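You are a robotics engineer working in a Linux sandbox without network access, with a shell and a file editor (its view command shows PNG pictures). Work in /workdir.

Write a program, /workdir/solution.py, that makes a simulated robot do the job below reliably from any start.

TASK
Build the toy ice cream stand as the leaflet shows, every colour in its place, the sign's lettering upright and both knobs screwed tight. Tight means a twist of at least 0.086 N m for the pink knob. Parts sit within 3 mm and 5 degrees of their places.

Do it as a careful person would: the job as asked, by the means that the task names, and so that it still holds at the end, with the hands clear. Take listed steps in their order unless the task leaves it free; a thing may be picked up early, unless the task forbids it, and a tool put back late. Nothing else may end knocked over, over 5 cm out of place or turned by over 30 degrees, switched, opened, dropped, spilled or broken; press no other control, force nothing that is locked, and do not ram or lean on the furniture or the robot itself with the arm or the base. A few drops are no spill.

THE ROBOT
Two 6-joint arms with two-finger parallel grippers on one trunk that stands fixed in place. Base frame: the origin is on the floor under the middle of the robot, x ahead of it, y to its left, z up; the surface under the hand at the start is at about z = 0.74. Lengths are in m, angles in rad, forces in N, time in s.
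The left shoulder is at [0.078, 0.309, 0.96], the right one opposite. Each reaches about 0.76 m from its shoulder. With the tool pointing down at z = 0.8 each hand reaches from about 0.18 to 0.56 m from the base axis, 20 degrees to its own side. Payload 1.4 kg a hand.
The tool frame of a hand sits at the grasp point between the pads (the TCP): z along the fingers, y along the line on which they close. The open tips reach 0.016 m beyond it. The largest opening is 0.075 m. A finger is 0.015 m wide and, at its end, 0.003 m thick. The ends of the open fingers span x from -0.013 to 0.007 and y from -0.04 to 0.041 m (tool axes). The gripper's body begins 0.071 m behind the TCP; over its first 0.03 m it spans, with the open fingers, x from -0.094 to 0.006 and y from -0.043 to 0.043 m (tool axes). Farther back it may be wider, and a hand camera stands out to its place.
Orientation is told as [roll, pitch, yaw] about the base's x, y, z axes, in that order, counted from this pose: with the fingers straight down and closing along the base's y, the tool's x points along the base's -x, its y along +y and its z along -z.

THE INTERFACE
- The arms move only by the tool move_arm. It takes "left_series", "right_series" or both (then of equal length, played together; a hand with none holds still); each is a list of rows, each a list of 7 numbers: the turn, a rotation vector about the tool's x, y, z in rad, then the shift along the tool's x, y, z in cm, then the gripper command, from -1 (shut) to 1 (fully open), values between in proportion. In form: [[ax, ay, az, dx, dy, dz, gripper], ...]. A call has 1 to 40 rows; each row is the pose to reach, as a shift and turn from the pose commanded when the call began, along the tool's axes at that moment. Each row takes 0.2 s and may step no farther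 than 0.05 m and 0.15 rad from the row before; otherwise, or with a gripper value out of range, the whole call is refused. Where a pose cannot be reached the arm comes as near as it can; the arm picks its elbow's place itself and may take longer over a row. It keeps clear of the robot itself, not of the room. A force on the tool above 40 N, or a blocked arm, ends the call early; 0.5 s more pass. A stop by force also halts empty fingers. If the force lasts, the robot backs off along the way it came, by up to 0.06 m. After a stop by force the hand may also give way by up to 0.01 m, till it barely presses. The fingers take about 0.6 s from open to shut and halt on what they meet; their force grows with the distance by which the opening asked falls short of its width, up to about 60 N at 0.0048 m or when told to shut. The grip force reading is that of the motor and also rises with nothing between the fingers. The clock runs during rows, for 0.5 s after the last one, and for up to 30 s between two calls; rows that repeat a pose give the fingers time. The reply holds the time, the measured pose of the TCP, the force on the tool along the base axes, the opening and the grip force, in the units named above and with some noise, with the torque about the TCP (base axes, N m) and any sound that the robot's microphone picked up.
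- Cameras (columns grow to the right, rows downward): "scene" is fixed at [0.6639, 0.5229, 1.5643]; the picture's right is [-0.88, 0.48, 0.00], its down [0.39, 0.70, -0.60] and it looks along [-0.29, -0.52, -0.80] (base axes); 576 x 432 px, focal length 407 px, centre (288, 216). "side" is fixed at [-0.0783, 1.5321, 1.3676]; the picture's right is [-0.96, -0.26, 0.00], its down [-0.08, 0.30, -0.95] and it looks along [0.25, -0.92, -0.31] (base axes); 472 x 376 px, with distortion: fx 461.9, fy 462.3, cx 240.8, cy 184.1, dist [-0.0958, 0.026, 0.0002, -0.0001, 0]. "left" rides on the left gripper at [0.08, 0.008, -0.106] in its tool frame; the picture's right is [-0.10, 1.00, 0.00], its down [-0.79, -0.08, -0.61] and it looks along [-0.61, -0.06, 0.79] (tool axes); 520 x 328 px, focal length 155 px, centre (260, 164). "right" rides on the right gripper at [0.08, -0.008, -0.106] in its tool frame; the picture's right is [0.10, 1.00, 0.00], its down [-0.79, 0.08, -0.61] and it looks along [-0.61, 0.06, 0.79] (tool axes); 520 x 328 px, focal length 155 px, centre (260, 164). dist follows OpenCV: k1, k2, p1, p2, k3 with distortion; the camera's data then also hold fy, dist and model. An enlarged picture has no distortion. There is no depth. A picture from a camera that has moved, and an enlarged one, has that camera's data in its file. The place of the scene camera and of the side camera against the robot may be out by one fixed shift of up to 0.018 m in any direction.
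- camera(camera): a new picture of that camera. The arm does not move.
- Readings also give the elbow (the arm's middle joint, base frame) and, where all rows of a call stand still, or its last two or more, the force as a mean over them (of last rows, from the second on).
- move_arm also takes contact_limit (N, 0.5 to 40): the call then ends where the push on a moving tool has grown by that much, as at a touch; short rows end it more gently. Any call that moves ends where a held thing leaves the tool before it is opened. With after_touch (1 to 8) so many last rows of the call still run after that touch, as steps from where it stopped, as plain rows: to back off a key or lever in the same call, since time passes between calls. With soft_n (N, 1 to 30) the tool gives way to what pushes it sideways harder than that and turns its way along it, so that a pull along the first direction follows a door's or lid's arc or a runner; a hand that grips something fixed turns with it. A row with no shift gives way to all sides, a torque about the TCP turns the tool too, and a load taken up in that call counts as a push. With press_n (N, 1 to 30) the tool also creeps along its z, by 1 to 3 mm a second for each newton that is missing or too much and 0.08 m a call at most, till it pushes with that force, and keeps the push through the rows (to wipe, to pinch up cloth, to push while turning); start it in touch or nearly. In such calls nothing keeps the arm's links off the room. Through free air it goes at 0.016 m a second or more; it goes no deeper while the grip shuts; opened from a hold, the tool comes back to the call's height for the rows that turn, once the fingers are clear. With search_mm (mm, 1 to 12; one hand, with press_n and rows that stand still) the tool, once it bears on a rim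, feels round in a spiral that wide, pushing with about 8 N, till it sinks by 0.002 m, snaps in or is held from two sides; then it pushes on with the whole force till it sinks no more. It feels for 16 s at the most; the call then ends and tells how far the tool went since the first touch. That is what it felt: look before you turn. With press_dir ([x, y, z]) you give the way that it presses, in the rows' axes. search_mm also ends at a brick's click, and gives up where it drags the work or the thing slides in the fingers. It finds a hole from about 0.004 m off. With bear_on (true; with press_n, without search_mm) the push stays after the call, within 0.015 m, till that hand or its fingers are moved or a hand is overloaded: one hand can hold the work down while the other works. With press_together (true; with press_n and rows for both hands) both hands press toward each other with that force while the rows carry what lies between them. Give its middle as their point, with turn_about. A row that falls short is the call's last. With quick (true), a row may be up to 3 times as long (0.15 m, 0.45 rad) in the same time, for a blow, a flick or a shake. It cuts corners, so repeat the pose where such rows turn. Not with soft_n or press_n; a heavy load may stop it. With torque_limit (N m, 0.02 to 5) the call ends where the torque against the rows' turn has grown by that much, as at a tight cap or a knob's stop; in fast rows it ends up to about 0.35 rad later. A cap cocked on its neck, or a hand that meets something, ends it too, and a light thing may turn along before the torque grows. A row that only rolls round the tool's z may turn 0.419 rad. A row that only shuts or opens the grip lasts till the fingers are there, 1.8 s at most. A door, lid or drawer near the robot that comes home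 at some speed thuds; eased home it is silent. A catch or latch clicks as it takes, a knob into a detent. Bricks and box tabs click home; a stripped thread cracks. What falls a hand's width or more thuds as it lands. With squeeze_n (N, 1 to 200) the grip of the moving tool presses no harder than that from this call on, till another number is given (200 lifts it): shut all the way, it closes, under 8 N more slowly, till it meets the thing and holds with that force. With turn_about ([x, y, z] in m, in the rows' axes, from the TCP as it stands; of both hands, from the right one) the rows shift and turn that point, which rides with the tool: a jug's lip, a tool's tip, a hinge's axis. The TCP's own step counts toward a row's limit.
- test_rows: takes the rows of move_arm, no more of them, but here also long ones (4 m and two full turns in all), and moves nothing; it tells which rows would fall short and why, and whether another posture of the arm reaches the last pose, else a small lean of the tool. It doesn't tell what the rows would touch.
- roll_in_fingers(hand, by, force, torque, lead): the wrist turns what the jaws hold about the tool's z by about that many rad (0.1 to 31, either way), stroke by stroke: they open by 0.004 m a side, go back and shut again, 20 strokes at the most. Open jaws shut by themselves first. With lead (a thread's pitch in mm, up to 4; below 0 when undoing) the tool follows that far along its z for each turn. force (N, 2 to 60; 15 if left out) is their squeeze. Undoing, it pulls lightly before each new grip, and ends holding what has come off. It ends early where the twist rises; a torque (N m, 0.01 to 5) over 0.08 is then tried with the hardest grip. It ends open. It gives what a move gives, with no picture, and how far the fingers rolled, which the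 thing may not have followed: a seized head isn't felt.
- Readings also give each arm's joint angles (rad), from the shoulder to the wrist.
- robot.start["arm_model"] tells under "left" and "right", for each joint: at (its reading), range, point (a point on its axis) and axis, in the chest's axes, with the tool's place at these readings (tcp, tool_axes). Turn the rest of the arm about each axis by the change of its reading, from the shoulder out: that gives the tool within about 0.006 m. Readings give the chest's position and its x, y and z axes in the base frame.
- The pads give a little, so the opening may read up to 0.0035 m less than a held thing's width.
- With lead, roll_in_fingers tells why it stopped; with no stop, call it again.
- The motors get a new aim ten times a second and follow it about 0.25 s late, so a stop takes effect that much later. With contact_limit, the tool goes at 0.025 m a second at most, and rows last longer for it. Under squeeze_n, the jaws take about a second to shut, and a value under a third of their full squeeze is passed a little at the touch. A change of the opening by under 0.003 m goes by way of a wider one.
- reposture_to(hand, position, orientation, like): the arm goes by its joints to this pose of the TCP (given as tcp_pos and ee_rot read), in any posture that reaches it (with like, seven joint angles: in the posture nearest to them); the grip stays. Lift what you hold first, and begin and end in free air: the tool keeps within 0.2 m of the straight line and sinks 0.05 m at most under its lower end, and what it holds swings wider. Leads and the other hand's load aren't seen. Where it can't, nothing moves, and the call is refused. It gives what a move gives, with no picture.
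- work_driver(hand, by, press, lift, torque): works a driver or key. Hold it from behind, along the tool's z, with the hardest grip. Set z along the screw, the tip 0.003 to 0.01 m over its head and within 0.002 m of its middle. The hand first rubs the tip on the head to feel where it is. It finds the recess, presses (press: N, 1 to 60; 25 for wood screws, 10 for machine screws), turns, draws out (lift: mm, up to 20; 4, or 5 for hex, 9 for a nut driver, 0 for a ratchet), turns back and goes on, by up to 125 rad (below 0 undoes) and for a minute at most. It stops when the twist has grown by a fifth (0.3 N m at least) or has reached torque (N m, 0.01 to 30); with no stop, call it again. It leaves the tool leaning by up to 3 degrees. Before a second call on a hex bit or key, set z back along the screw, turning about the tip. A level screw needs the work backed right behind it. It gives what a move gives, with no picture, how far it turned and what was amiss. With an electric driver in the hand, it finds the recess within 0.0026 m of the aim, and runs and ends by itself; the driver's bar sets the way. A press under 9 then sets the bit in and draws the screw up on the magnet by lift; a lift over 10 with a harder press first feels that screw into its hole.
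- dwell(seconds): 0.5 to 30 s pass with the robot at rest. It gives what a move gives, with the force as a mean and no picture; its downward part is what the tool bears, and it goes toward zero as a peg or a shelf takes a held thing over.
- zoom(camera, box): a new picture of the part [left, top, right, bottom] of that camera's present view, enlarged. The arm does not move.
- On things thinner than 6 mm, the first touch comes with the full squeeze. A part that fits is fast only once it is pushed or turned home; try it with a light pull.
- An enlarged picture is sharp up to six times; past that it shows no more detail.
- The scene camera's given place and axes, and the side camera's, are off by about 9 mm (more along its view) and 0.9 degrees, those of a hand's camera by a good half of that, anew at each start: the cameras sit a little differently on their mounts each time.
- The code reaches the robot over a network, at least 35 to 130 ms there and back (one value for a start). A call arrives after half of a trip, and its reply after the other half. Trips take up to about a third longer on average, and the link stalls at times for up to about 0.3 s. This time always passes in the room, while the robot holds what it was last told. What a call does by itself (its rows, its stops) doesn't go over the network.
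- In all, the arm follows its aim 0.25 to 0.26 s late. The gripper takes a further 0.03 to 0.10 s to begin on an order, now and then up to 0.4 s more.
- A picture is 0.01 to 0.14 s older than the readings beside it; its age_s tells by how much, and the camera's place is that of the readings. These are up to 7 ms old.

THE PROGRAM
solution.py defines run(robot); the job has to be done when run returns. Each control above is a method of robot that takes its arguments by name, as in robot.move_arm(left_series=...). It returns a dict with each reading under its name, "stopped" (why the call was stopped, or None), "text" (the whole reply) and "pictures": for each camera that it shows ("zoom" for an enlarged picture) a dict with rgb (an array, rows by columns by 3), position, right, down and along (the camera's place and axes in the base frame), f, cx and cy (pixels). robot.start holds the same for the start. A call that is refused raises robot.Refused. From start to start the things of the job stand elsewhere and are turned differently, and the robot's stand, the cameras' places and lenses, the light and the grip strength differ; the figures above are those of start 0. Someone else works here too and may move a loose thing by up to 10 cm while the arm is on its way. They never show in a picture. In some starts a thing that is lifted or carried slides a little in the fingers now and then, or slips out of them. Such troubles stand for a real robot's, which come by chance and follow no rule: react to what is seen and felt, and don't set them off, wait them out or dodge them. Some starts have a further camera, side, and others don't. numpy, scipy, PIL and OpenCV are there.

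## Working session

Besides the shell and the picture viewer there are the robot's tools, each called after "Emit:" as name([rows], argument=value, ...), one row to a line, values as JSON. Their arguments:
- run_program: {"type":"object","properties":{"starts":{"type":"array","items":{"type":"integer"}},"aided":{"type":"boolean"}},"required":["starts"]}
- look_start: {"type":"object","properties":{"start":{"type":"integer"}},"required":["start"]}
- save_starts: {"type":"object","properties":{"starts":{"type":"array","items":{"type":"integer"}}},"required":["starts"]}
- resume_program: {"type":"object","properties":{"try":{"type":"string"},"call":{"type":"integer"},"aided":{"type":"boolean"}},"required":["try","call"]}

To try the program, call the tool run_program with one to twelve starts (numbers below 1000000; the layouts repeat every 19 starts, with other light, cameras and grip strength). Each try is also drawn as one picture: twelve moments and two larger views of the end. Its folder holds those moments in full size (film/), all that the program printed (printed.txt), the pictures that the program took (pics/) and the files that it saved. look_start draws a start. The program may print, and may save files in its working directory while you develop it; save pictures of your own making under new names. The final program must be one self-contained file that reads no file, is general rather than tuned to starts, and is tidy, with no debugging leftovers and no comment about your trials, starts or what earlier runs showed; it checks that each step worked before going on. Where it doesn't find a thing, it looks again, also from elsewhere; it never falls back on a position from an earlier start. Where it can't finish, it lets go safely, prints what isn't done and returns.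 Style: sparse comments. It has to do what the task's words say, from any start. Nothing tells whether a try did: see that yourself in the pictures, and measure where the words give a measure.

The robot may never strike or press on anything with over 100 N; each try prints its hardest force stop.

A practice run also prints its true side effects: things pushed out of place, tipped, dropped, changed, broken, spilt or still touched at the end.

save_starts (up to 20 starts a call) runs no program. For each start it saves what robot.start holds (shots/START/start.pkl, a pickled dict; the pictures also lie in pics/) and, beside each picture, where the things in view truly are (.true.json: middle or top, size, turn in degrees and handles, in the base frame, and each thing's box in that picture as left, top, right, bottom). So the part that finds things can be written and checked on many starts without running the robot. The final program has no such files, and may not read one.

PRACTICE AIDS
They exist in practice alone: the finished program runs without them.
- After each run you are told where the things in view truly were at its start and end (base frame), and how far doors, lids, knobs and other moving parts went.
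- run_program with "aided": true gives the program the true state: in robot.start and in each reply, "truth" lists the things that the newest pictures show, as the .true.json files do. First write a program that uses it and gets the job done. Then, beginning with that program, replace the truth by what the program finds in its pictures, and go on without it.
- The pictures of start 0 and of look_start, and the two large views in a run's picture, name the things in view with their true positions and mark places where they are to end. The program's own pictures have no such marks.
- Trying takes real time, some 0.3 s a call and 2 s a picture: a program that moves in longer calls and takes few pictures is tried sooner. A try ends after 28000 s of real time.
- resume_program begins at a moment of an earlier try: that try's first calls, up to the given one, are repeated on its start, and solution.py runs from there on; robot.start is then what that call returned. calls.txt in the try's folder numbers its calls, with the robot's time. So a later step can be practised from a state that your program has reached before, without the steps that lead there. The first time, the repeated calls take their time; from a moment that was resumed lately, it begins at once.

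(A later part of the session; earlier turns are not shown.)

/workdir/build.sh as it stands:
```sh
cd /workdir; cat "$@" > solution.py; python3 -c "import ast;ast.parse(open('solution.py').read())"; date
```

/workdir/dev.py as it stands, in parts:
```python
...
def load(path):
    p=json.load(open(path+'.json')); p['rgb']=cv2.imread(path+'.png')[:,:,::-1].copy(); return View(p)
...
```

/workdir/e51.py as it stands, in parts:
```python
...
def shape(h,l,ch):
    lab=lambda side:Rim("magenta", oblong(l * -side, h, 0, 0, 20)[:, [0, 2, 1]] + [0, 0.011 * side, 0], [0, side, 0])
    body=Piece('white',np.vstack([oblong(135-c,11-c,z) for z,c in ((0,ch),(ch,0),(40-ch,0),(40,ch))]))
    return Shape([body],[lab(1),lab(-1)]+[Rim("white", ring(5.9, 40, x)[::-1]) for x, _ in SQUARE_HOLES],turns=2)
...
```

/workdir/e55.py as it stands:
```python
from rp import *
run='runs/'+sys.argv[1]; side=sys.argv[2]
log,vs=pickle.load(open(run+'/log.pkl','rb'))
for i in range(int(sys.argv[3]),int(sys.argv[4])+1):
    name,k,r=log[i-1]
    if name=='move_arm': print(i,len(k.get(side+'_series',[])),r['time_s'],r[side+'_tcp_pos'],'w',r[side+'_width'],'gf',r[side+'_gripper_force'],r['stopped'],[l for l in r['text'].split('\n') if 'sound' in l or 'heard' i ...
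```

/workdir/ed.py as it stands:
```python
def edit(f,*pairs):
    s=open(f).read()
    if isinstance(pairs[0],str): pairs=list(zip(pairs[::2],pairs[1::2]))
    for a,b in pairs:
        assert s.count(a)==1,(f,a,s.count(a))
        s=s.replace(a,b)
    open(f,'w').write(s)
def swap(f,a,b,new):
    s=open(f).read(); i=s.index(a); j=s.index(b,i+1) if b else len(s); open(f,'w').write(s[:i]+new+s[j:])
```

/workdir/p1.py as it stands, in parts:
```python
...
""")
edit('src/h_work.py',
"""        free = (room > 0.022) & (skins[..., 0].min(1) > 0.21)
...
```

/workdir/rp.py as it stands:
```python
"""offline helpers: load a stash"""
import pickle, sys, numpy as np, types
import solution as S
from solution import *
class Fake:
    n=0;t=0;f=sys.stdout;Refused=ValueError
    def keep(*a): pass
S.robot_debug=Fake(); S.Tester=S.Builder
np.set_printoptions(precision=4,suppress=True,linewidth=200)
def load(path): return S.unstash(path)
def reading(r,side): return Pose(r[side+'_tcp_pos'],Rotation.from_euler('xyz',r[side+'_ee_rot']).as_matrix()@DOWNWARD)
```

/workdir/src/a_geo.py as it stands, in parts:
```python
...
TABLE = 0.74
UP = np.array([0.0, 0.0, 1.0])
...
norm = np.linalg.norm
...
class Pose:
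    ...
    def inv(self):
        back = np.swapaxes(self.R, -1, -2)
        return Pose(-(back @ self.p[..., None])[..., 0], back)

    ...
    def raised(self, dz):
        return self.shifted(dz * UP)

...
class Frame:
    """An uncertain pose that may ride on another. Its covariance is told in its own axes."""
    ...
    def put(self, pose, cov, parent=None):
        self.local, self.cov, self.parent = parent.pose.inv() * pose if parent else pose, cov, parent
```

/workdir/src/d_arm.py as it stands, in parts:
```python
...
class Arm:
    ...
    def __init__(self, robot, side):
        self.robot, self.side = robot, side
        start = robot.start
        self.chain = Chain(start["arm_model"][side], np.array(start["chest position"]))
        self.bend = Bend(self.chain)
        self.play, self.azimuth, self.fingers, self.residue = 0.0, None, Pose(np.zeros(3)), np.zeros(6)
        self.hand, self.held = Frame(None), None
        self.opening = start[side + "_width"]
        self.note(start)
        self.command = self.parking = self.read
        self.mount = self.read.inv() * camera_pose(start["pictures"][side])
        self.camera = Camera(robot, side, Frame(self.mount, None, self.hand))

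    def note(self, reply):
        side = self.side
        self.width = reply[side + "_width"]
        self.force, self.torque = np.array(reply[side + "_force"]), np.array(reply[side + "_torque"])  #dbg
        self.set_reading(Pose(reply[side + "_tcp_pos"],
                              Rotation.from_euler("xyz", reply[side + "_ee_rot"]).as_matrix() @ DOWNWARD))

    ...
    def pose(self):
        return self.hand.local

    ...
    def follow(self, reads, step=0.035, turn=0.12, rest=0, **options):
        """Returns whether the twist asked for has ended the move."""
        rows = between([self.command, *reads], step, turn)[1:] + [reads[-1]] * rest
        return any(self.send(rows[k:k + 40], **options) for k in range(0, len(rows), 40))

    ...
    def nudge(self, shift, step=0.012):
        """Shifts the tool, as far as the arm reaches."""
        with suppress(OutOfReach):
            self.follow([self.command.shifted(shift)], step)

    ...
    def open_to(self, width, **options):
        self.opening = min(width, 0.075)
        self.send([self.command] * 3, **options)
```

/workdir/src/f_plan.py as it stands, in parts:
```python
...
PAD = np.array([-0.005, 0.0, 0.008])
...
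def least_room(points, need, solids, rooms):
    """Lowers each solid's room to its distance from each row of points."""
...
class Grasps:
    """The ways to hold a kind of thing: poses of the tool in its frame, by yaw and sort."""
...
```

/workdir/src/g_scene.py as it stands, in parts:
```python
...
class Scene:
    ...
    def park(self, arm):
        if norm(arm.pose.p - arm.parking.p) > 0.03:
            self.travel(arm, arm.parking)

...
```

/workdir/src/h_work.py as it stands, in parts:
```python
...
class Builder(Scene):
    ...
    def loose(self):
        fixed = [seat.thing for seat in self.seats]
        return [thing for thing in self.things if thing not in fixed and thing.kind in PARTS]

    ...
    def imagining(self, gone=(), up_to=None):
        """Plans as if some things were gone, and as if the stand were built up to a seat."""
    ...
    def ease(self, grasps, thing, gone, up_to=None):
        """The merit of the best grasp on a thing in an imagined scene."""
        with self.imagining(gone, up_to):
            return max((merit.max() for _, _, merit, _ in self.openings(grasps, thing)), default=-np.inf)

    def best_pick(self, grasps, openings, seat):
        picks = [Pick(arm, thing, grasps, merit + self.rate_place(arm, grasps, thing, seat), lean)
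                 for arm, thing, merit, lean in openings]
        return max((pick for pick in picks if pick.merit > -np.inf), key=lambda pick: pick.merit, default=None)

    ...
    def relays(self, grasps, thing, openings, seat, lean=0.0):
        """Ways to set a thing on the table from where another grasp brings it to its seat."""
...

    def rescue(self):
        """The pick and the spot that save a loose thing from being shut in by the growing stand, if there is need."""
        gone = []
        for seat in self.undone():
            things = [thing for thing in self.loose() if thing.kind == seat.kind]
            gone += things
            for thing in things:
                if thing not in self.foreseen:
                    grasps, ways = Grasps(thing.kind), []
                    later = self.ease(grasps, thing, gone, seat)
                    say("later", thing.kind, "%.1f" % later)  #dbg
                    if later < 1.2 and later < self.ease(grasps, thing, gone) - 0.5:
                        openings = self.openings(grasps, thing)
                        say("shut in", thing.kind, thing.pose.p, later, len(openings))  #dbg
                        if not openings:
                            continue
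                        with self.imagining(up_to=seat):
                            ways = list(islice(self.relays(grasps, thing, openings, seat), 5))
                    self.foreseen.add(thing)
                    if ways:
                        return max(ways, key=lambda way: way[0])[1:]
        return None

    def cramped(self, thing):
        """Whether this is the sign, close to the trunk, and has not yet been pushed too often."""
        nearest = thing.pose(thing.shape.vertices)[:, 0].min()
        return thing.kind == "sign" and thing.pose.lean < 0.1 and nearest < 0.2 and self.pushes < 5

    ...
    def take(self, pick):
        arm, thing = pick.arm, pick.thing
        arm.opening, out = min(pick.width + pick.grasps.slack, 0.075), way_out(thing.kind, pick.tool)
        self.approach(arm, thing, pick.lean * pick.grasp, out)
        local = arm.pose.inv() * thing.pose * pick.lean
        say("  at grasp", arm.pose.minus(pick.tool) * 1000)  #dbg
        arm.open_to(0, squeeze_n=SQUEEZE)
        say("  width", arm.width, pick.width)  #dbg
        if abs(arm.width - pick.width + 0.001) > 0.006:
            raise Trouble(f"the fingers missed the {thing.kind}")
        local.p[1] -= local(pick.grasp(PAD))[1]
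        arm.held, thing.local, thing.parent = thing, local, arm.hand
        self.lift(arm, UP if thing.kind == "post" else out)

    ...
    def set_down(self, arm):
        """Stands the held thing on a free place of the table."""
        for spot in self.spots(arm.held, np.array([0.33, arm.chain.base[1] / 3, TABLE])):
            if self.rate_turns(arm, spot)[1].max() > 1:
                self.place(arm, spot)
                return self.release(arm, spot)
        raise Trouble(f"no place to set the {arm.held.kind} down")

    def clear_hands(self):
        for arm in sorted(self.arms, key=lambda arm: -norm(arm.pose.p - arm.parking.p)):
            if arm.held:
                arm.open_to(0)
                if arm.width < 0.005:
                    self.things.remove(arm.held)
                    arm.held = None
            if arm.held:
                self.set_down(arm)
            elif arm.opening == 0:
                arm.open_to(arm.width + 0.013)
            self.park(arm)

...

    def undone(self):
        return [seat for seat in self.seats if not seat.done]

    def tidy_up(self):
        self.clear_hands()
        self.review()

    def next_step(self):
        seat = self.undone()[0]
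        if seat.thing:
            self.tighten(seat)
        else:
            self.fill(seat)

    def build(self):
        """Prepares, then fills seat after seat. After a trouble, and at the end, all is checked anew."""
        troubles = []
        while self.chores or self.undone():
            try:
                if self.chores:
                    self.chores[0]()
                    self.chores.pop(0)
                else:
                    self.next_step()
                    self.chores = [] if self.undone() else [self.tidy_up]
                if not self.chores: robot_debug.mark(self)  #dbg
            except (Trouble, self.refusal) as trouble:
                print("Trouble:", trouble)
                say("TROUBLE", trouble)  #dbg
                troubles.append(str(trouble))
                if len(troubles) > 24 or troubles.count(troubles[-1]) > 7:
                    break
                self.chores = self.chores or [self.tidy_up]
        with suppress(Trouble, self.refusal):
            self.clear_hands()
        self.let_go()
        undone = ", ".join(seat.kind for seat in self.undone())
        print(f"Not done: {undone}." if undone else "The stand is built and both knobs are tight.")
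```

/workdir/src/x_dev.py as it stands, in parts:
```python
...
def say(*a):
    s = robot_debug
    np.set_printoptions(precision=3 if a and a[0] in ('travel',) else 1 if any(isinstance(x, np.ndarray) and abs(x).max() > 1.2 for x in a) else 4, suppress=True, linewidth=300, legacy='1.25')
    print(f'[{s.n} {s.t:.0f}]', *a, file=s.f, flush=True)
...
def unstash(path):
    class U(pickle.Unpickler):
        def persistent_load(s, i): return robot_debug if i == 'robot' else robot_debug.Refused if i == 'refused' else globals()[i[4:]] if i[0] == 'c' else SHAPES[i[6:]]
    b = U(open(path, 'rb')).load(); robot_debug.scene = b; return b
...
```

```bash
cd /workdir && for d in runs/03[1-3]_*; do echo "$d L$(( ${d##*start} % 19 )): $(grep ' later ' $d/dbg.txt | awk '$5<2.45{printf "%s:%s ",$4,$5}') | $(grep -c RELAY $d/dbg.txt) relays: $(grep RELAY $d/dbg.txt | awk '{printf "%s ",$4}') | tight: $(grep -E 'travel (left|right) 0.00' $d/dbg.txt | awk '{printf "%s:%s ",$1,$5}')"; done; grep -h "choose" runs/03[1-3]_*/dbg.txt | awk '$6<2.6' | cut -c1-100 | head -50
```

```text
runs/031_start2014 L0: cone:2.3 cone:2.3 cone:2.3 pink:2.2 yellow:2.2 blue:2.2 brown:2.2 green:2.2 purple:2.2 swirl:2.1 cherry:2.3 toffee:2.3 post:2.2 post:2.2 sign:0.4 knob:2.3 knob:2.2 sign:1.8  | 0 relays:  | tight: 
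runs/031_start2017 L3: cone:2.3 cone:2.3 cone:2.3 pink:2.2 yellow:2.2 blue:2.2 brown:2.2 green:2.2 purple:2.2 swirl:1.7 cherry:1.9 toffee:2.3 post:2.2 post:2.2 sign:1.9 knob:1.7 knob:1.9  | 0 relays:  | tight: [634:0.009 
runs/031_start2022 L8: cone:2.3 cone:2.3 cone:2.3 pink:2.2 yellow:2.2 blue:2.2 brown:2.2 green:2.2 purple:2.2 swirl:2.1 cherry:2.3 toffee:2.3 post:2.2 post:2.2 sign:1.9 knob:1.9 knob:2.2  | 0 relays:  | tight: 
runs/031_start2028 L14: cone:2.3 cone:2.3 cone:2.3 pink:2.2 yellow:2.1 blue:2.2 brown:2.2 green:2.2 purple:2.2 swirl:2.1 cherry:2.0 toffee:2.3 post:2.2 post:2.2 sign:1.9 knob:2.2 knob:-inf  | 1 relays: knob  | tight: [279:0.004 
runs/031_start2032 L18: cone:2.3 cone:2.3 cone:2.3 pink:2.2 yellow:2.2 blue:2.2 brown:2.2 green:2.2 purple:2.2 swirl:2.1 cherry:2.3 toffee:2.3 post:2.2 post:2.2 sign:1.9 knob:2.2 knob:2.2  | 0 relays:  | tight: 
runs/031_start2049 L16: cone:2.3 cone:2.3 cone:2.3 pink:2.2 yellow:2.2 blue:2.2 brown:2.2 green:2.2 purple:2.2 swirl:1.7 cherry:-inf toffee:2.3 post:2.2 post:2.2 sign:1.9 knob:1.9 knob:1.3 pink:2.2  | 0 relays:  | tight: [349:0.004 
runs/032_start2020 L6: cone:2.3 cone:2.3 cone:2.3 pink:2.2 yellow:2.2 blue:2.2 brown:2.1 green:2.2 purple:2.2 swirl:1.6 cherry:1.6 toffee:2.3 post:2.2 post:2.2 sign:1.9 knob:2.2 knob:1.8  | 0 relays:  | tight: [457:0.009 
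runs/032_start2023 L9: cone:2.3 cone:2.3 cone:2.3 pink:2.2 yellow:2.2 blue:2.2 brown:2.2 green:2.2 purple:2.2 swirl:2.1 cherry:2.3 toffee:2.0 post:2.2 post:2.1 sign:1.9 knob:2.1 knob:-inf  | 1 relays: knob  | tight: 
runs/032_start2025 L11: cone:2.3 cone:2.3 cone:2.3 pink:2.2 yellow:2.2 blue:1.9 brown:2.2 green:2.2 purple:2.2 swirl:2.1 cherry:2.2 toffee:2.3 post:2.2 post:2.2 sign:1.9 knob:2.2 knob:1.9  | 0 relays:  | tight: [397:0.009 [406:0.009 [456:0.009 
runs/032_start2027 L13: cone:2.3 cone:2.3 cone:2.3 pink:2.2 yellow:2.2 blue:2.2 brown:2.2 green:2.2 purple:2.2 swirl:2.0 cherry:2.3 toffee:2.3 post:2.2 post:2.2 sign:0.4 knob:2.2 knob:2.2 sign:1.8  | 0 relays:  | tight: [602:0.009 [774:0.004 
runs/032_start2029 L15: cone:2.3 cone:2.3 cone:2.3 pink:2.2 yellow:2.2 blue:2.2 brown:2.2 green:2.2 purple:2.2 swirl:2.1 cherry:2.3 toffee:2.3 post:2.2 post:2.2 sign:1.9 knob:2.2 knob:2.3  | 0 relays:  | tight: 
runs/032_start2068 L16: cone:2.3 cone:2.3 cone:2.3 pink:2.2 yellow:2.2 blue:2.2 brown:2.2 green:2.2 purple:2.2 swirl:1.7 cherry:-inf toffee:2.3 post:2.1 post:2.2 sign:1.9 knob:1.8 knob:1.0 post:2.2  | 1 relays: knob  | tight: 
runs/033_start2026 L12: cone:2.3 cone:2.3 cone:2.3 pink:2.2 yellow:2.2 blue:-inf brown:2.2 green:2.2 purple:2.2 swirl:2.1 cherry:2.2 toffee:2.3 post:2.2 post:2.2 sign:1.8 knob:1.7 knob:1.9 cone:2.3 pink:-inf  | 0 relays:  | tight: 
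runs/033_start2031 L17: cone:2.3 cone:2.3 cone:2.3 pink:2.2 yellow:2.2 blue:2.2 brown:2.2 green:2.2 purple:2.2 swirl:2.1 cherry:2.3 toffee:2.3 post:2.2 post:2.2 sign:-inf knob:2.2 knob:2.2 cone:2.3  | 0 relays:  | tight: 
runs/033_start2033 L0: cone:2.3 cone:2.3 cone:2.3 pink:2.2 yellow:2.2 blue:2.2 brown:2.2 green:2.2 purple:2.2 swirl:2.1 cherry:2.3 toffee:2.3 post:2.2 post:2.2 sign:0.4 knob:2.3 knob:2.2  | 0 relays:  | tight: [565:0.009 
runs/033_start2034 L1: cone:2.2 cone:2.3 cone:2.3 pink:2.2 yellow:2.2 blue:2.2 brown:2.2 green:2.2 purple:2.2 swirl:1.6 cherry:2.3 toffee:2.3 post:2.2 post:2.2 sign:1.9 knob:1.8 knob:-inf  | 1 relays: knob  | tight: 
runs/033_start2035 L2: cone:2.3 cone:2.3 cone:2.3 pink:2.2 yellow:2.2 blue:2.2 brown:2.2 green:2.2 purple:2.2 swirl:2.1 cherry:2.0 toffee:2.3 post:2.2 post:2.2 sign:1.9 knob:2.2 knob:1.5 knob:2.1  | 2 relays: knob knob  | tight: [661:0.004 [667:0.004 
runs/033_start2038 L5: cone:2.2 cone:2.3 cone:2.3 pink:2.2 yellow:2.2 blue:2.2 brown:2.2 green:2.1 purple:2.2 swirl:1.1 cherry:2.2 toffee:2.3 post:2.2 post:2.2 sign:1.9 knob:2.0 knob:2.2  | 0 relays:  | tight: 
runs/033_start2040 L7: cone:2.3 cone:2.3 cone:2.3 pink:2.2 yellow:2.2 blue:2.2 brown:2.2 green:2.2 purple:2.2 swirl:1.8 cherry:2.3 toffee:2.3 post:2.2 post:2.2 sign:1.9 knob:2.1 knob:1.9  | 0 relays:  | tight: 
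runs/033_start2046 L13: cone:2.3 cone:2.3 cone:2.3 pink:2.2 yellow:2.2 blue:2.2 brown:2.2 green:2.2 purple:2.2 swirl:2.0 cherry:2.3 toffee:2.3 post:2.2 post:2.2 sign:0.4 knob:2.3 knob:2.2  | 0 relays:  | tight: [544:0.009 
[675 899] choose sign left 1.9 tilt 30 grip [60.  0. 22.] lean 0.15  [0.4 0.  0.9]
[339 589] choose swirl left 2.4 tilt 20 grip [ 0.  0. 17.] lean 0.00  [0.4 0.  0.9]
[494 904] choose knob left 2.3 tilt 50 grip [ 0.   0.  15.5] lean 0.00  [0.4 0.1 1. ]
[325 559] choose swirl left 2.5 tilt 15 grip [ 0.  0. 17.] lean 0.00  [0.4 0.  0.9]
[437 807] choose sign left 2.3 tilt 50 grip [ 0.  0. 22.] lean 0.00  [ 0.5 -0.   0.9]
[116 129] choose knob right 2.2 tilt 35 grip [ 0.   0.  15.5] lean 0.00 RELAY [0.3 0.  0.7]
[566 1009] choose sign right 2.3 tilt 35 grip [ 0.  0. 22.] lean 0.00  [ 0.5 -0.   0.9]
[603 1140] choose knob right 2.3 tilt 50 grip [ 0.   0.  15.5] lean 0.00  [ 0.4 -0.2  1. ]
[348 550] choose swirl right 1.6 tilt 40 grip [ 0.  0. 17.] lean 0.00  [ 0.4 -0.1  0.9]
[111 108] choose knob right 2.4 tilt 30 grip [ 0.   0.  15.5] lean 0.00 RELAY [0.4 0.2 0.7]
[536 829] choose sign right 2.0 tilt 50 grip [ 0.  0. 22.] lean 0.00  [ 0.5 -0.   0.9]
[346 554] choose swirl right 2.3 tilt 25 grip [ 0.  0. 17.] lean 0.00  [ 0.5 -0.1  0.9]
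[325 521] choose swirl left 2.5 tilt 20 grip [ 0.  0. 17.] lean 0.00  [ 0.4 -0.   0.9]
[531 863] choose sign left 2.2 tilt 35 grip [ 0.  0. 22.] lean 0.27  [0.4 0.  0.9]
[627 1191] choose knob right 2.2 tilt 50 grip [ 0.   0.  15.5] lean 0.00  [ 0.4 -0.2  1. ]
[366 582] choose swirl left 2.3 tilt 25 grip [ 0.  0. 17.] lean 0.00  [0.4 0.1 0.9]
[389 626] choose cherry left -0.5 tilt 50 grip [ 0.  0. 16.] lean 0.00  [0.4 0.  0.9]
[607 938] choose sign right 2.0 tilt 50 grip [ 0.  0. 22.] lean 0.00  [0.5 0.  0.9]
[757 1324] choose knob left 2.1 tilt 50 grip [ 0.   0.  15.5] lean 0.00  [ 0.5 -0.1  1. ]
[692 1051] choose sign right 2.2 tilt 35 grip [ 0.  0. 22.] lean 0.27  [ 0.4 -0.1  0.9]
[556 870] choose sign left 2.1 tilt 45 grip [30. -0. 22.] lean 0.15  [0.4 0.  0.9]
[115 114] choose knob right -0.1 tilt 40 grip [ 0. -0. 18.] lean 0.00 RELAY [ 0.6 -0.4  0.7]
[362 627] choose swirl right 1.9 tilt 35 grip [-0.  0. 17.] lean 0.00  [0.4 0.  0.9]
[499 911] choose sign left 2.1 tilt 50 grip [30. -0. 22.] lean 0.00  [ 0.5 -0.1  0.9]
[630 1220] choose knob right 2.2 tilt 5 grip [ 0. -0. 13.] lean 0.00 RELAY [ 0.3 -0.3  0.7]
[661 1248] choose knob right 1.9 tilt 10 grip [ 0.  0. 13.] lean 0.00 RELAY [ 0.3 -0.3  0.7]
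[700 1382] choose knob left 2.0 tilt 50 grip [ 0.   0.  15.5] lean 0.00  [ 0.5 -0.2  1. ]
[323 543] choose swirl right 0.4 tilt 50 grip [ 0.  0. 17.] lean 0.00  [ 0.4 -0.   0.9]
[461 847] choose sign left -0.2 tilt 55 grip [60. -0. 30.] lean 0.00  [ 0.5 -0.1  0.9]
[610 1206] choose knob right 2.3 tilt 45 grip [ 0.   0.  15.5] lean 0.00  [ 0.5 -0.2  1. ]
[536 946] choose sign right 2.3 tilt 35 grip [ 0.  0. 22.] lean 0.27  [0.4 0.  0.9]
```

```bash
cd /workdir && cat > /tmp/fx3.py <<'EOF'
from ed import edit, swap
edit('src/d_arm.py', 'self.hand, self.held = Frame(None), None', 'self.hand, self.held, self.hold = Frame(None), None, 0.0')
edit('src/h_work.py', 'arm.held, thing.local, thing.parent = thing, local, arm.hand', 'arm.held, arm.hold, thing.local, thing.parent = thing, arm.width, local, arm.hand')
swap('src/h_work.py', '    def rescue(self):', '    def cramped(', '''    def shut_in(self, grasps, thing, gone, seat):
        """Whether the stand, once built up to a thing's seat, will make it hard to take it or to bring it there."""
        later = self.ease(grasps, thing, gone, seat)
        say("later", thing.kind, "%.1f" % later)  #dbg
        if later > 1.8 or later >= self.ease(grasps, thing, gone) - 0.5:
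            return False
        with self.imagining(gone, seat):
            return later < 1.2 or not self.best_pick(grasps, self.openings(grasps, thing), seat)

    def rescue(self):
        """The pick and the spot that save a loose thing from being shut in by the growing stand, if there is need."""
        gone = []
        for seat in self.undone():
            things = [thing for thing in self.loose() if thing.kind == seat.kind]
            gone += things
            for thing in things:
                if thing not in self.foreseen:
                    grasps, ways = Grasps(thing.kind), []
                    if self.shut_in(grasps, thing, gone, seat):
                        openings = self.openings(grasps, thing)
                        say("shut in", thing.kind, thing.pose.p, len(openings))  #dbg
                        if not openings:
                            continue
                        with self.imagining(up_to=seat):
                            ways = list(islice(self.relays(grasps, thing, openings, seat), 5))
                    self.foreseen.add(thing)
                    if ways:
                        return max(ways, key=lambda way: way[0])[1:]
        return None

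''')
swap('src/h_work.py', '    def clear_hands(self):', '    def undone(', '''    def over_table(self, thing):
        """Whether only the table, or the posts' holder, lies below a thing."""
        skin, room = thing.pose(thing.shape.skin), np.full(12, 0.01)
        drops = np.linspace(0, skin[:, 2].min() - TABLE, len(room))
        solids = [solid for solid in self.solids(thing) if solid[2].kind != "holder"]
        least_room(skin - drops[:, None, None] * UP, 0.0, solids, repeat(room))
        return room.min() > 0

    def let_go(self, arm):
        """Lowers the held thing till it rests on something, and leaves it there."""
        thing, arm.held = arm.held, None
        self.things.remove(thing)
        with suppress(Trouble):
            bottom = thing.pose(thing.shape.vertices)[:, 2].min()
            arm.follow([arm.command.raised(TABLE - bottom)], 0.003, contact_limit=8)
        arm.open_to(arm.width + 0.013)
        arm.nudge(0.06 * UP)

    def check_hold(self, arm):
        """What has slipped so far that only its top is still caught is not carried on, if that can be helped."""
        thing = arm.held
        arm.open_to(0)
        if arm.width < 0.003:
            self.things.remove(thing)
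            arm.held = None
        elif arm.width < arm.hold - 0.005 and self.over_table(thing):
            self.let_go(arm)
        elif arm.width < arm.hold - 0.005:
            top = thing.pose(thing.shape.vertices)[:, 2].max()
            thing.put(thing.pose.raised(arm.pose(PAD)[2] + 0.003 - top), None, arm.hand)

    def clear_hands(self):
        for arm in sorted(self.arms, key=lambda arm: -norm(arm.pose.p - arm.parking.p)):
            if arm.held:
                self.check_hold(arm)
            if arm.held:
                self.set_down(arm)
            elif arm.opening == 0:
                arm.open_to(arm.width + 0.013)
            self.park(arm)

    def withdraw(self):
        with suppress(Trouble, self.refusal):
            self.clear_hands()
        for arm in self.arms:
            if arm.held:
                with suppress(Trouble, self.refusal):
                    self.let_go(arm)
                    self.park(arm)

''')
edit('src/h_work.py', '''        with suppress(Trouble, self.refusal):
            self.clear_hands()
        self.let_go()
''', '''        self.withdraw()
''')
EOF
PYTHONPATH=. python3 /tmp/fx3.py; bash final.sh; ls old | head -30 | tr '\n' ' '; grep -l unstash *.py old/*.py | head; grep -n "STASH" runs/033_start2026/dbg.txt | head -6; sed -n 236,241p runs/033_start2026/calls.txt | cut -c1-150
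```

```text
undefined set()
unused global _
unused attr set()
2084 lines
src1 src_1918 rp.py
solution.py
81:[116 117] STASH m01 call 116
113:[141 174] STASH m02 call 141
130:[179 191] STASH m03 call 179
146:[203 235] STASH m04 call 203
162:[229 281] STASH m05 call 229
206:[322 364] STASH m06 call 322
236 303.6 s move_arm
237 305.4 s move_arm
238 307.4 s move_arm
239 308.6 s move_arm
240 324.7 s move_arm
241 325.9 s move_armgrep: old/*.py: No such file or directory
```

```bash
cd /workdir && cat > exp_slip.py <<'EOF'
@guarded
def run(robot):
    b = unstash('/workdir/runs/033_start2026/m05.pkl'); arm = b.arms[1]
    log = pickle.load(open('/workdir/runs/033_start2026/log.pkl', 'rb'))[0]
    thing = [t for t in b.things if t.kind == 'pink'][0]
    arm.note(log[235][2]); local = arm.pose.inv() * thing.pose
    for a in b.arms: a.note(robot.start); a.hold = 0
    arm.command, arm.opening = arm.read, 0
    arm.held, arm.hold, thing.local, thing.parent = thing, 0.0432, local, arm.hand
    say('over', b.over_table(thing), thing.pose.p)
    b.check_hold(arm); say('after', arm.pose.p, arm.width)
    b.tidy_up()
    b.next_step()
EOF
bash build.sh src/[a-w]_*.py src/x_dev.py exp_slip.py
```

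```text
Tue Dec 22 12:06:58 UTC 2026
```

Emit:
resume_program(try="033_start2026", call=238)

```text
start 2026: the program ran to its end; ended at 343 s after 61 calls; force stops 0; side effects: none; picture: runs/034_start2026/film.png
truly, at the start (base frame, m): toy ice cream counter middle [0.458, -0.115, 0.758], turned -89.0 degrees; toy cone middle [0.504, 0.342, 0.773], turned 61.0 degrees; pink toy scoop middle [0.514, -0.426, 0.762], turned -28.0 degrees; brown toy scoop middle [0.414, -0.359, 0.762], turned 5.0 degrees; toy cream swirl middle [0.472, 0.277, 0.757], turned -94.0 degrees; toy cone middle [0.693, -0.159, 0.773], turned -56.0 degrees; yellow toy scoop middle [0.664, 0.247, 0.762], turned 24.0 degrees; green toy scoop middle [0.311, 0.109, 0.762], turned 61.0 degrees; toy cherry middle [0.297, -0.194, 0.754], turned 145.0 degrees; toy cone middle [0.492, 0.103, 0.773], turned -16.0 degrees; blue toy scoop middle [0.689, -0.332, 0.762], turned 98.0 degrees; purple toy scoop middle [0.427, 0.19, 0.762], turned 24.0 degrees; toy toffee stick middle [0.472, -0.304, 0.759], turned 27.0 degrees; green post middle [0.585, -0.292, 0.851], turned -90.0 degrees; green post middle [0.585, -0.348, 0.851], turned -90.0 degrees; ice cream sign middle [0.357, -0.108, 0.76], turned -89.0 degrees
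truly, at the end (base frame, m): toy ice cream counter middle [0.458, -0.115, 0.758], turned -89.0 degrees; toy cone middle [0.431, -0.116, 0.791], turned 25.0 degrees; pink toy scoop middle [0.429, -0.045, 0.836], turned 19.0 degrees; brown toy scoop middle [0.414, -0.359, 0.762], turned 5.0 degrees; toy cream swirl middle [0.472, 0.277, 0.757], turned -94.0 degrees; toy cone middle [0.432, -0.185, 0.791], turned -52.0 degrees; yellow toy scoop middle [0.664, 0.247, 0.762], turned 24.0 degrees; green toy scoop middle [0.311, 0.109, 0.762], turned 61.0 degrees; toy cherry middle [0.297, -0.194, 0.754], turned 145.0 degrees; toy cone middle [0.428, -0.045, 0.791], turned -34.0 degrees; blue toy scoop middle [0.689, -0.332, 0.762], turned 98.0 degrees; purple toy scoop middle [0.427, 0.19, 0.762], turned 24.0 degrees; toy toffee stick middle [0.472, -0.304, 0.759], turned 27.0 degrees; green post middle [0.585, -0.292, 0.851], turned -90.0 degrees; green post middle [0.585, -0.348, 0.851], turned -90.0 degrees; ice cream sign middle [0.357, -0.108, 0.76], turned -89.0 degrees
```

```bash
cd /workdir; grep -v " firm" runs/034_start2026/dbg.txt | cut -c1-200 | head -30; python3 e55.py 034_start2026 right 1 6
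```

```text
[0 0] over True [ 0.5076 -0.4249  0.7699]
[4 313] after [ 0.4997 -0.4237  0.8516] 0.0217
[4 313] travel right 0.018 [array([ 0.11, -0.54,  1.  ])]
[36 317] counter 0.82 [ 0.4566 -0.1142  0.74  ] -1.553840085647849
[36 317] find pink 0.73 [ 0.5055 -0.4251  0.7403] lean 0.00
[36 317] beliefs sig:1.7/73 pos:1.5/81 pos:1.5/77 blu:2.0/83 pur:1.9/80 gre:1.6/83 yel:2.0/81 bro:2.0/77 che:1.5/79 tof:1.6/85 kno:1.6/84 kno:1.3/87 con:1.3/69 con:1.1/52 swi:1.0/75 con:0.8/60 pin:2.0
[36 317] later pink 2.2
[36 317] choose pink right 4.2 tilt 20 grip [-0.  0. 21.] lean 0.00  [ 0.4 -0.   0.8]
[36 317] travel right 0.018 [array([ 0.498, -0.423,  0.817])]
[40 325]   look pink:0.97[84, 54, 71] hand [ 1.   0.4 -0.1  1.6  0.2  0.2]
[42 326]   look pink:0.96[95] hand [ 0.   0.2 -0.3  2.7 -0.4  0. ]
[43 328]   at grasp [ 1.1  0.1 -0.  -0.6 -0.1  3.6]
[44 330]   width 0.0432 0.043
[45 331] travel right 0.018 [array([ 0.447, -0.303,  0.878]), array([ 0.422, -0.048,  0.876])]
[50 335]   look pink:0.98[82, 54, 59, 44] counter:0.95[80, 218, 132, 151] cone:0.93[57, 32, 73, 39] cone:0.86[0, 73, 0, 40] cone:0.89[78, 61, 56, 29] hand [-0.3 -0.9 -0.4 -1.3  0.3 -1.3]
[54 337]   look pink:0.97[95, 57, 45] counter:0.96[68, 129, 150] cone:0.91[51, 54, 40] cone:0.82[0, 0, 40] cone:0.89[72, 56, 30] hand [ 0.2 -0.5 -0.4  0.6 -1.5 -0. ]
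[54 337]   aim [ 1.9  0.3 20.3 -3.4 -0.2  1.7]
[55 340]   down [-0.2 -0.1  0.3 -5.2  0.8  3.6] [0.  0.1 1.8]
[56 341]   home [ 0.   0.1 -0.2 -5.1  0.8  4.3] [-2.8 -2.7  4.5]
[61 343]   look pink:0.97[119, 87, 59] counter:0.96[93, 136, 170] cone:0.92[18, 28, 15] cone:0.88[80, 71, 30] hand [ 0.2188 -0.6017 -0.445   0.013  -0.7814 -0.3862]
[61 343]   confirm [   -0.     -0.1     0.2    -7.2    -5.6 -3141.1]
[61 343] real 137 s cpu 6 rss 217 {'move_arm': 47, 'zoom': 85}
1 3 308.4 [0.5064, -0.4301, 0.8015] w 0.0088 gf 49.1 None []
2 10 310.3 [0.5059, -0.4291, 0.8012] w 0.0088 gf 48.4 stopped in row 7 (right hand): the force on the tool changed by as much as was asked; the commanded pose now lies on the row's line, as far along as the tool got []
3 3 311.6 [0.5077, -0.4301, 0.8017] w 0.0217 gf 0.0 None []
4 5 313.2 [0.506, -0.4283, 0.855] w 0.0217 gf 0.0 None []
5 14 316.6 [0.1037, -0.5598, 0.9966] w 0.0217 gf 0.1 None []
```

```bash
cd /workdir && cat > ends.py <<'EOF'
import sys,glob,cv2,numpy as np
T=[]
for d in sorted(glob.glob('runs/%s_*'%sys.argv[1])):
    im=cv2.imread(d+'/film.png')
    if im is None: print(d,'no film'); continue
    f=sorted(glob.glob(d+'/film/*'))
    t=cv2.resize(im[400:600,985:1255],(540,400),interpolation=cv2.INTER_CUBIC); cv2.putText(t,d[-4:],(5,390),0,.8,(0,255,255),2); T.append(t); print(d,len(f),f[-3:])
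while len(T)%3: T.append(np.zeros_like(T[0]))
cv2.imwrite('v/a.png',np.vstack([np.hstack(T[i:i+3]) for i in range(0,len(T),3)]))
EOF
python3 ends.py 033; for d in runs/033_*; do echo $d $(grep -v " firm" $d/dbg.txt | grep -B1 "STASH" | grep " gap" | awk '{printf "gap %s; ",$4}') $(grep "turned.*True" $d/dbg.txt | awk '{printf "%s ",$4}'); done
```

```text
runs/033_start2026 0 []
runs/033_start2031 0 []
runs/033_start2033 0 []
runs/033_start2034 0 []
runs/033_start2035 0 []
runs/033_start2038 0 []
runs/033_start2040 0 []
runs/033_start2046 0 []
runs/033_start2026
runs/033_start2031 gap -0.3; 0.30 0.05 1.30 0.08
runs/033_start2033 gap 0.0; 1.05 0.33 1.31 0.04
runs/033_start2034 gap -0.1; 0.23 0.04 0.22 0.04
runs/033_start2035 gap -0.0; 0.46 0.51 0.07 0.79 0.04
runs/033_start2038 gap -0.0; 1.44 0.07 0.44 0.04
runs/033_start2040 gap -0.1; 1.18 1.31 0.05 0.63 0.60 0.43 0.03
runs/033_start2046 gap -0.3; 1.08 0.05 0.63 0.03
```

View /workdir/v/a.png

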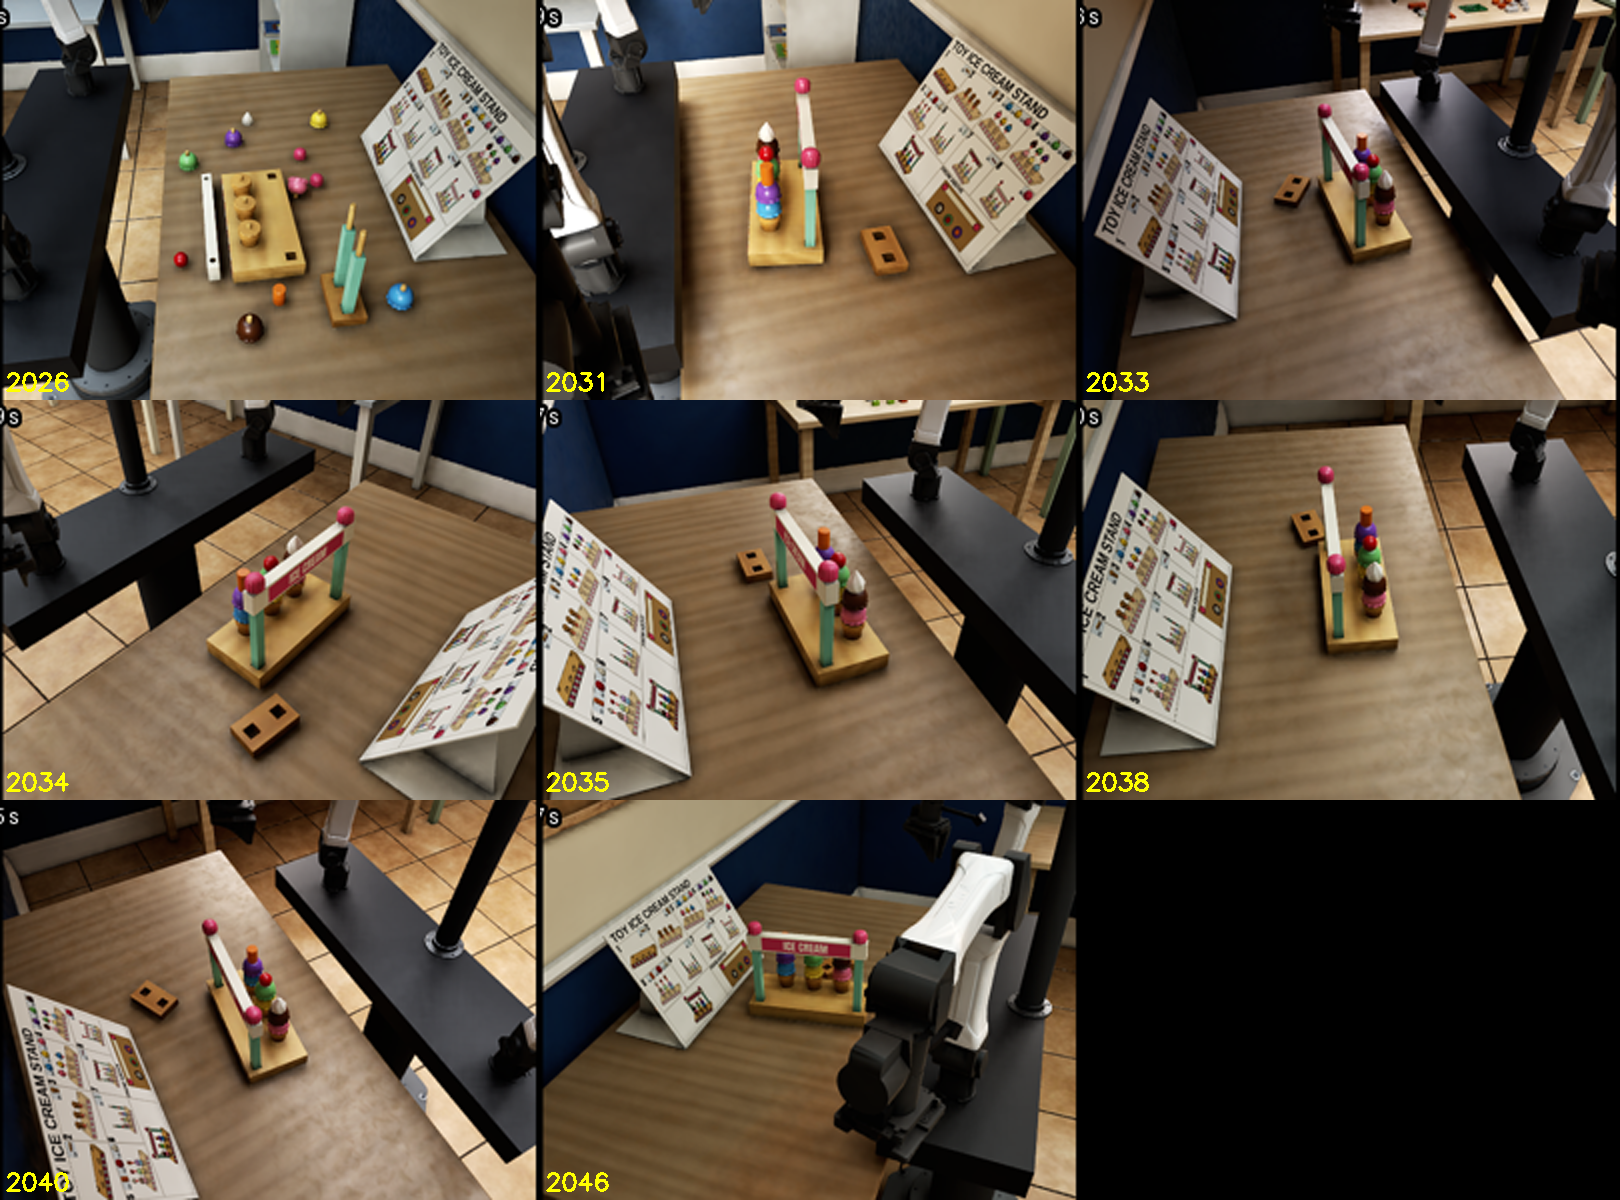

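View /workdir/runs/033_start2046/film.png

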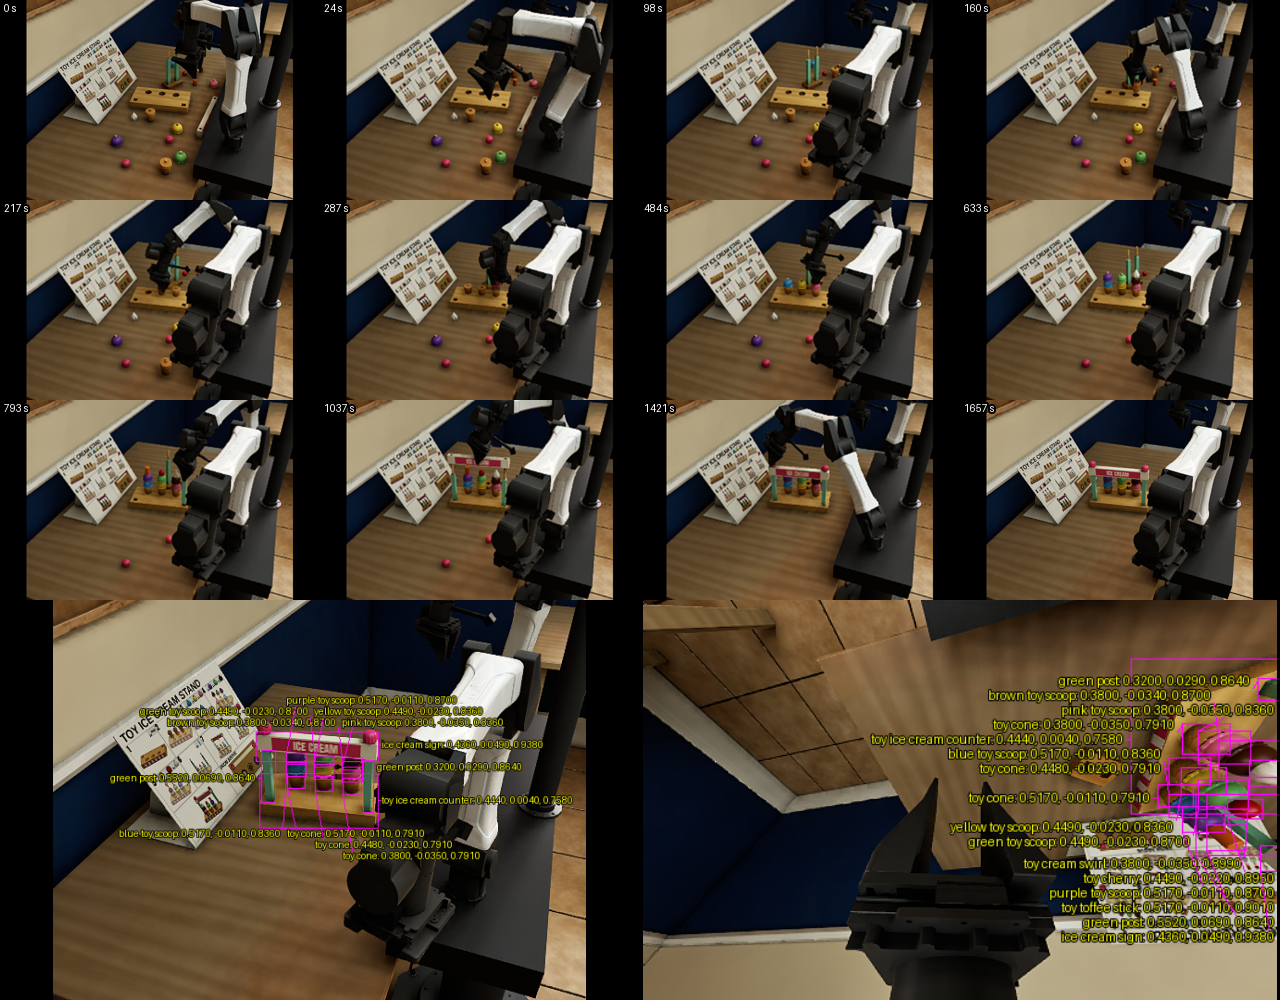

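```bash
cd /workdir && for d in runs/02[8]_* runs/03[0-2]_*; do echo $d $(grep -E "turned.*True|stroke " $d/dbg.txt | awk '{printf "%s ",$3=="stroke"?"|":$4}'); done; for r in 033_start2033 033_start2040; do echo == $r; grep -E "turned|stroke | gap " runs/$r/dbg.txt | grep -B3 -A1 True | cut -c1-130; done
```

```text
runs/028_start38
runs/028_start42 | 1.58 0.05 | 0.87 0.89 0.20
runs/028_start47 | 0.31 0.06
runs/028_start50 | 0.75 0.05 | 0.80 0.05
runs/028_start51
runs/028_start55 | 0.28 0.04 | 1.37 0.07
runs/030_start2015 | 0.38 0.05 | 0.11 0.04
runs/030_start2016
runs/030_start2019 | 1.46 0.06 | 0.33 0.02
runs/030_start2021
runs/030_start2024 | 1.48 0.05 | 1.20 0.02
runs/030_start2030
runs/031_start2014 | 1.35 0.04 | 1.42 0.04
runs/031_start2017 | 0.21 0.05 | 0.51 0.47 0.37 1.67 0.04
runs/031_start2022 | 0.33 0.04 | 0.33 0.04
runs/031_start2028 | 1.50 0.05 | 1.34 0.72 0.72 0.70 0.75 2.20 0.67 0.47 0.03
runs/031_start2032 | 0.79 0.06 | 1.34 0.05
runs/031_start2049
runs/032_start2020 | 1.93 1.67 0.58 0.06 | 1.62 0.04
runs/032_start2023 | 0.29 0.45 0.04 | 0.29 0.04
runs/032_start2025 | 0.86 0.07 | 0.39 0.04
runs/032_start2027
runs/032_start2029 | 0.42 0.07 0.03 | 1.67 0.05
runs/032_start2068 | 0.19 0.04 | 0.20 0.03
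== 033_start2033
[673 1193]   turned 2.61 False gap 2.1 w 0.0289 [-0.3 -0.1  0.4 10.   6.4  0. ] [-0.  -0.1  0.1]
[677 1206]   turned 2.61 False gap 1.5 w 0.0289 [-0.9  1.1 -0.1 11.4  3.3  0. ] [ 0.  0. -0.]
[681 1223]   turned 2.61 False gap 0.9 w 0.0284 [-0.   0.6  0.3 10.5  3.5  0. ] [ 0. -0. -0.]
[685 1237]   turned 1.05 True gap 0.3 w 0.0289 [ 1.8  0.5 -0.2 -3.5  8.4  0. ] [ 0. -0. -0.]
[689 1239]   gap -1.2
[692 1248]   turned 0.33 True gap 0.0 w 0.0289 [ 0.8  1.   1.3  1.3 -8.9 -0. ] [ 0.1 -0.   0.1]
[697 1252]   gap 0.0
--
[783 1463]   turned 2.62 False gap 2.4 w 0.0286 [-1.8 -2.1  3.2 -7.  -6.4 -0. ] [0. 0. 0.]
[787 1476]   turned 2.62 False gap 1.8 w 0.0285 [-1.  -2.   2.8 -4.3 -4.8  0. ] [ 0.1 -0.   0. ]
[791 1492]   turned 2.62 False gap 1.2 w 0.0288 [ -0.5  -2.4   3.7  -7.1 -11.9   0. ] [0.2 0.  0.1]
[795 1507]   turned 1.31 True gap 0.6 w 0.0286 [  0.4   1.1   2.4  -1.4 -10.9  -0. ] [ 0.1  0.  -0.1]
[798 1509]   gap 0.1
[801 1515]   turned 0.04 True gap 0.1 w 0.0289 [-1.7  0.6  2.2  0.6 -3.3  0. ] [ 0.   0.  -0.1]
[805 1519]   gap 0.0
== 033_start2040
[573 1055]   turned 2.23 False gap 3.0 w 0.0291 [ -1.4  -5.5   0.4 -11.2   1.4   0. ] [-0.1 -0.   0. ]
[577 1067]   turned 2.23 False gap 2.5 w 0.0285 [-0.6 -4.7 -0.4 -9.2 -5.3  0. ] [-0.1 -0.1  0. ]
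[581 1079]   turned 2.23 False gap 1.9 w 0.0290 [ -1.5  -5.2   0.2 -12.   -5.3   0. ] [-0.1 -0.   0.1]
[585 1092]   turned 1.18 True gap 1.4 w 0.0283 [  4.   -3.3  -2.4 -12.2  -7.1  -0. ] [ 0.   0.  -0.1]
[588 1094]   gap 1.2
[591 1103]   turned 2.23 False gap 1.2 w 0.0284 [ -1.5  -3.4   0.3 -12.1  -3.7   0. ] [-0.1 -0.   0. ]
[595 1118]   turned 2.23 False gap 0.7 w 0.0290 [-1.8 -4.4  0.8 -8.3 -6.4  0. ] [-0.1 -0.1  0. ]
[599 1132]   turned 1.31 True gap 0.2 w 0.0286 [ 1.7 -2.6 -0.4 -2.9 -8.5  0. ] [ 0.1 -0.   0.1]
[602 1133]   gap -0.1
[605 1140]   turned 0.05 True gap 0.0 w 0.0280 [-0.9  1.2  2.1 -6.9 -5.  -0. ] [ 0.  -0.  -0.1]
[610 1144]   gap -0.1
--
[689 1337]   turned 2.62 False gap 3.2 w 0.0285 [  0.5  -0.7  -0.7   2.  -10.2   0. ] [ 0.  -0.1  0. ]
[693 1339]   gap 2.7
[696 1352]   turned 2.61 False gap 2.7 w 0.0286 [ -0.6  -0.3   0.1  -2.5 -12.4   0. ] [ 0.1 -0.   0. ]
[700 1362]   turned 0.63 True gap 2.0 w 0.0286 [  1.6   0.5  -0.6   5.5 -17.5  -0.1] [ 0.1 -0.1 -0.1]
[704 1363]   gap 1.9
--
[711 1386]   turned 2.62 False gap 1.3 w 0.0287 [ 0.9 -1.6  2.   7.5 -9.5 -0. ] [-0.  -0.1  0. ]
[715 1403]   turned 2.62 False gap 0.7 w 0.0290 [ 1.3 -0.8  1.9  6.9 -4.6 -0. ] [ 0.1 -0.   0.1]
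[719 1404]   gap 0.1
[722 1415]   turned 0.60 True gap 0.1 w 0.0293 [ 0.   1.5  1.7 12.   1.9  0. ] [0.1 0.  0. ]
[726 1416]   gap 0.0
[729 1425]   turned 0.43 True gap 0.0 w 0.0287 [-0.7  1.1  1.6  4.8  0.8  0. ] [-0.  -0.  -0.1]
[733 1426]   gap 0.0
[736 1432]   turned 0.03 True gap 0.0 w 0.0286 [-0.6  1.6  1.4 -2.7 -1.3  0. ] [ 0.1 -0.  -0.1]
[741 1436]   gap 0.0
```

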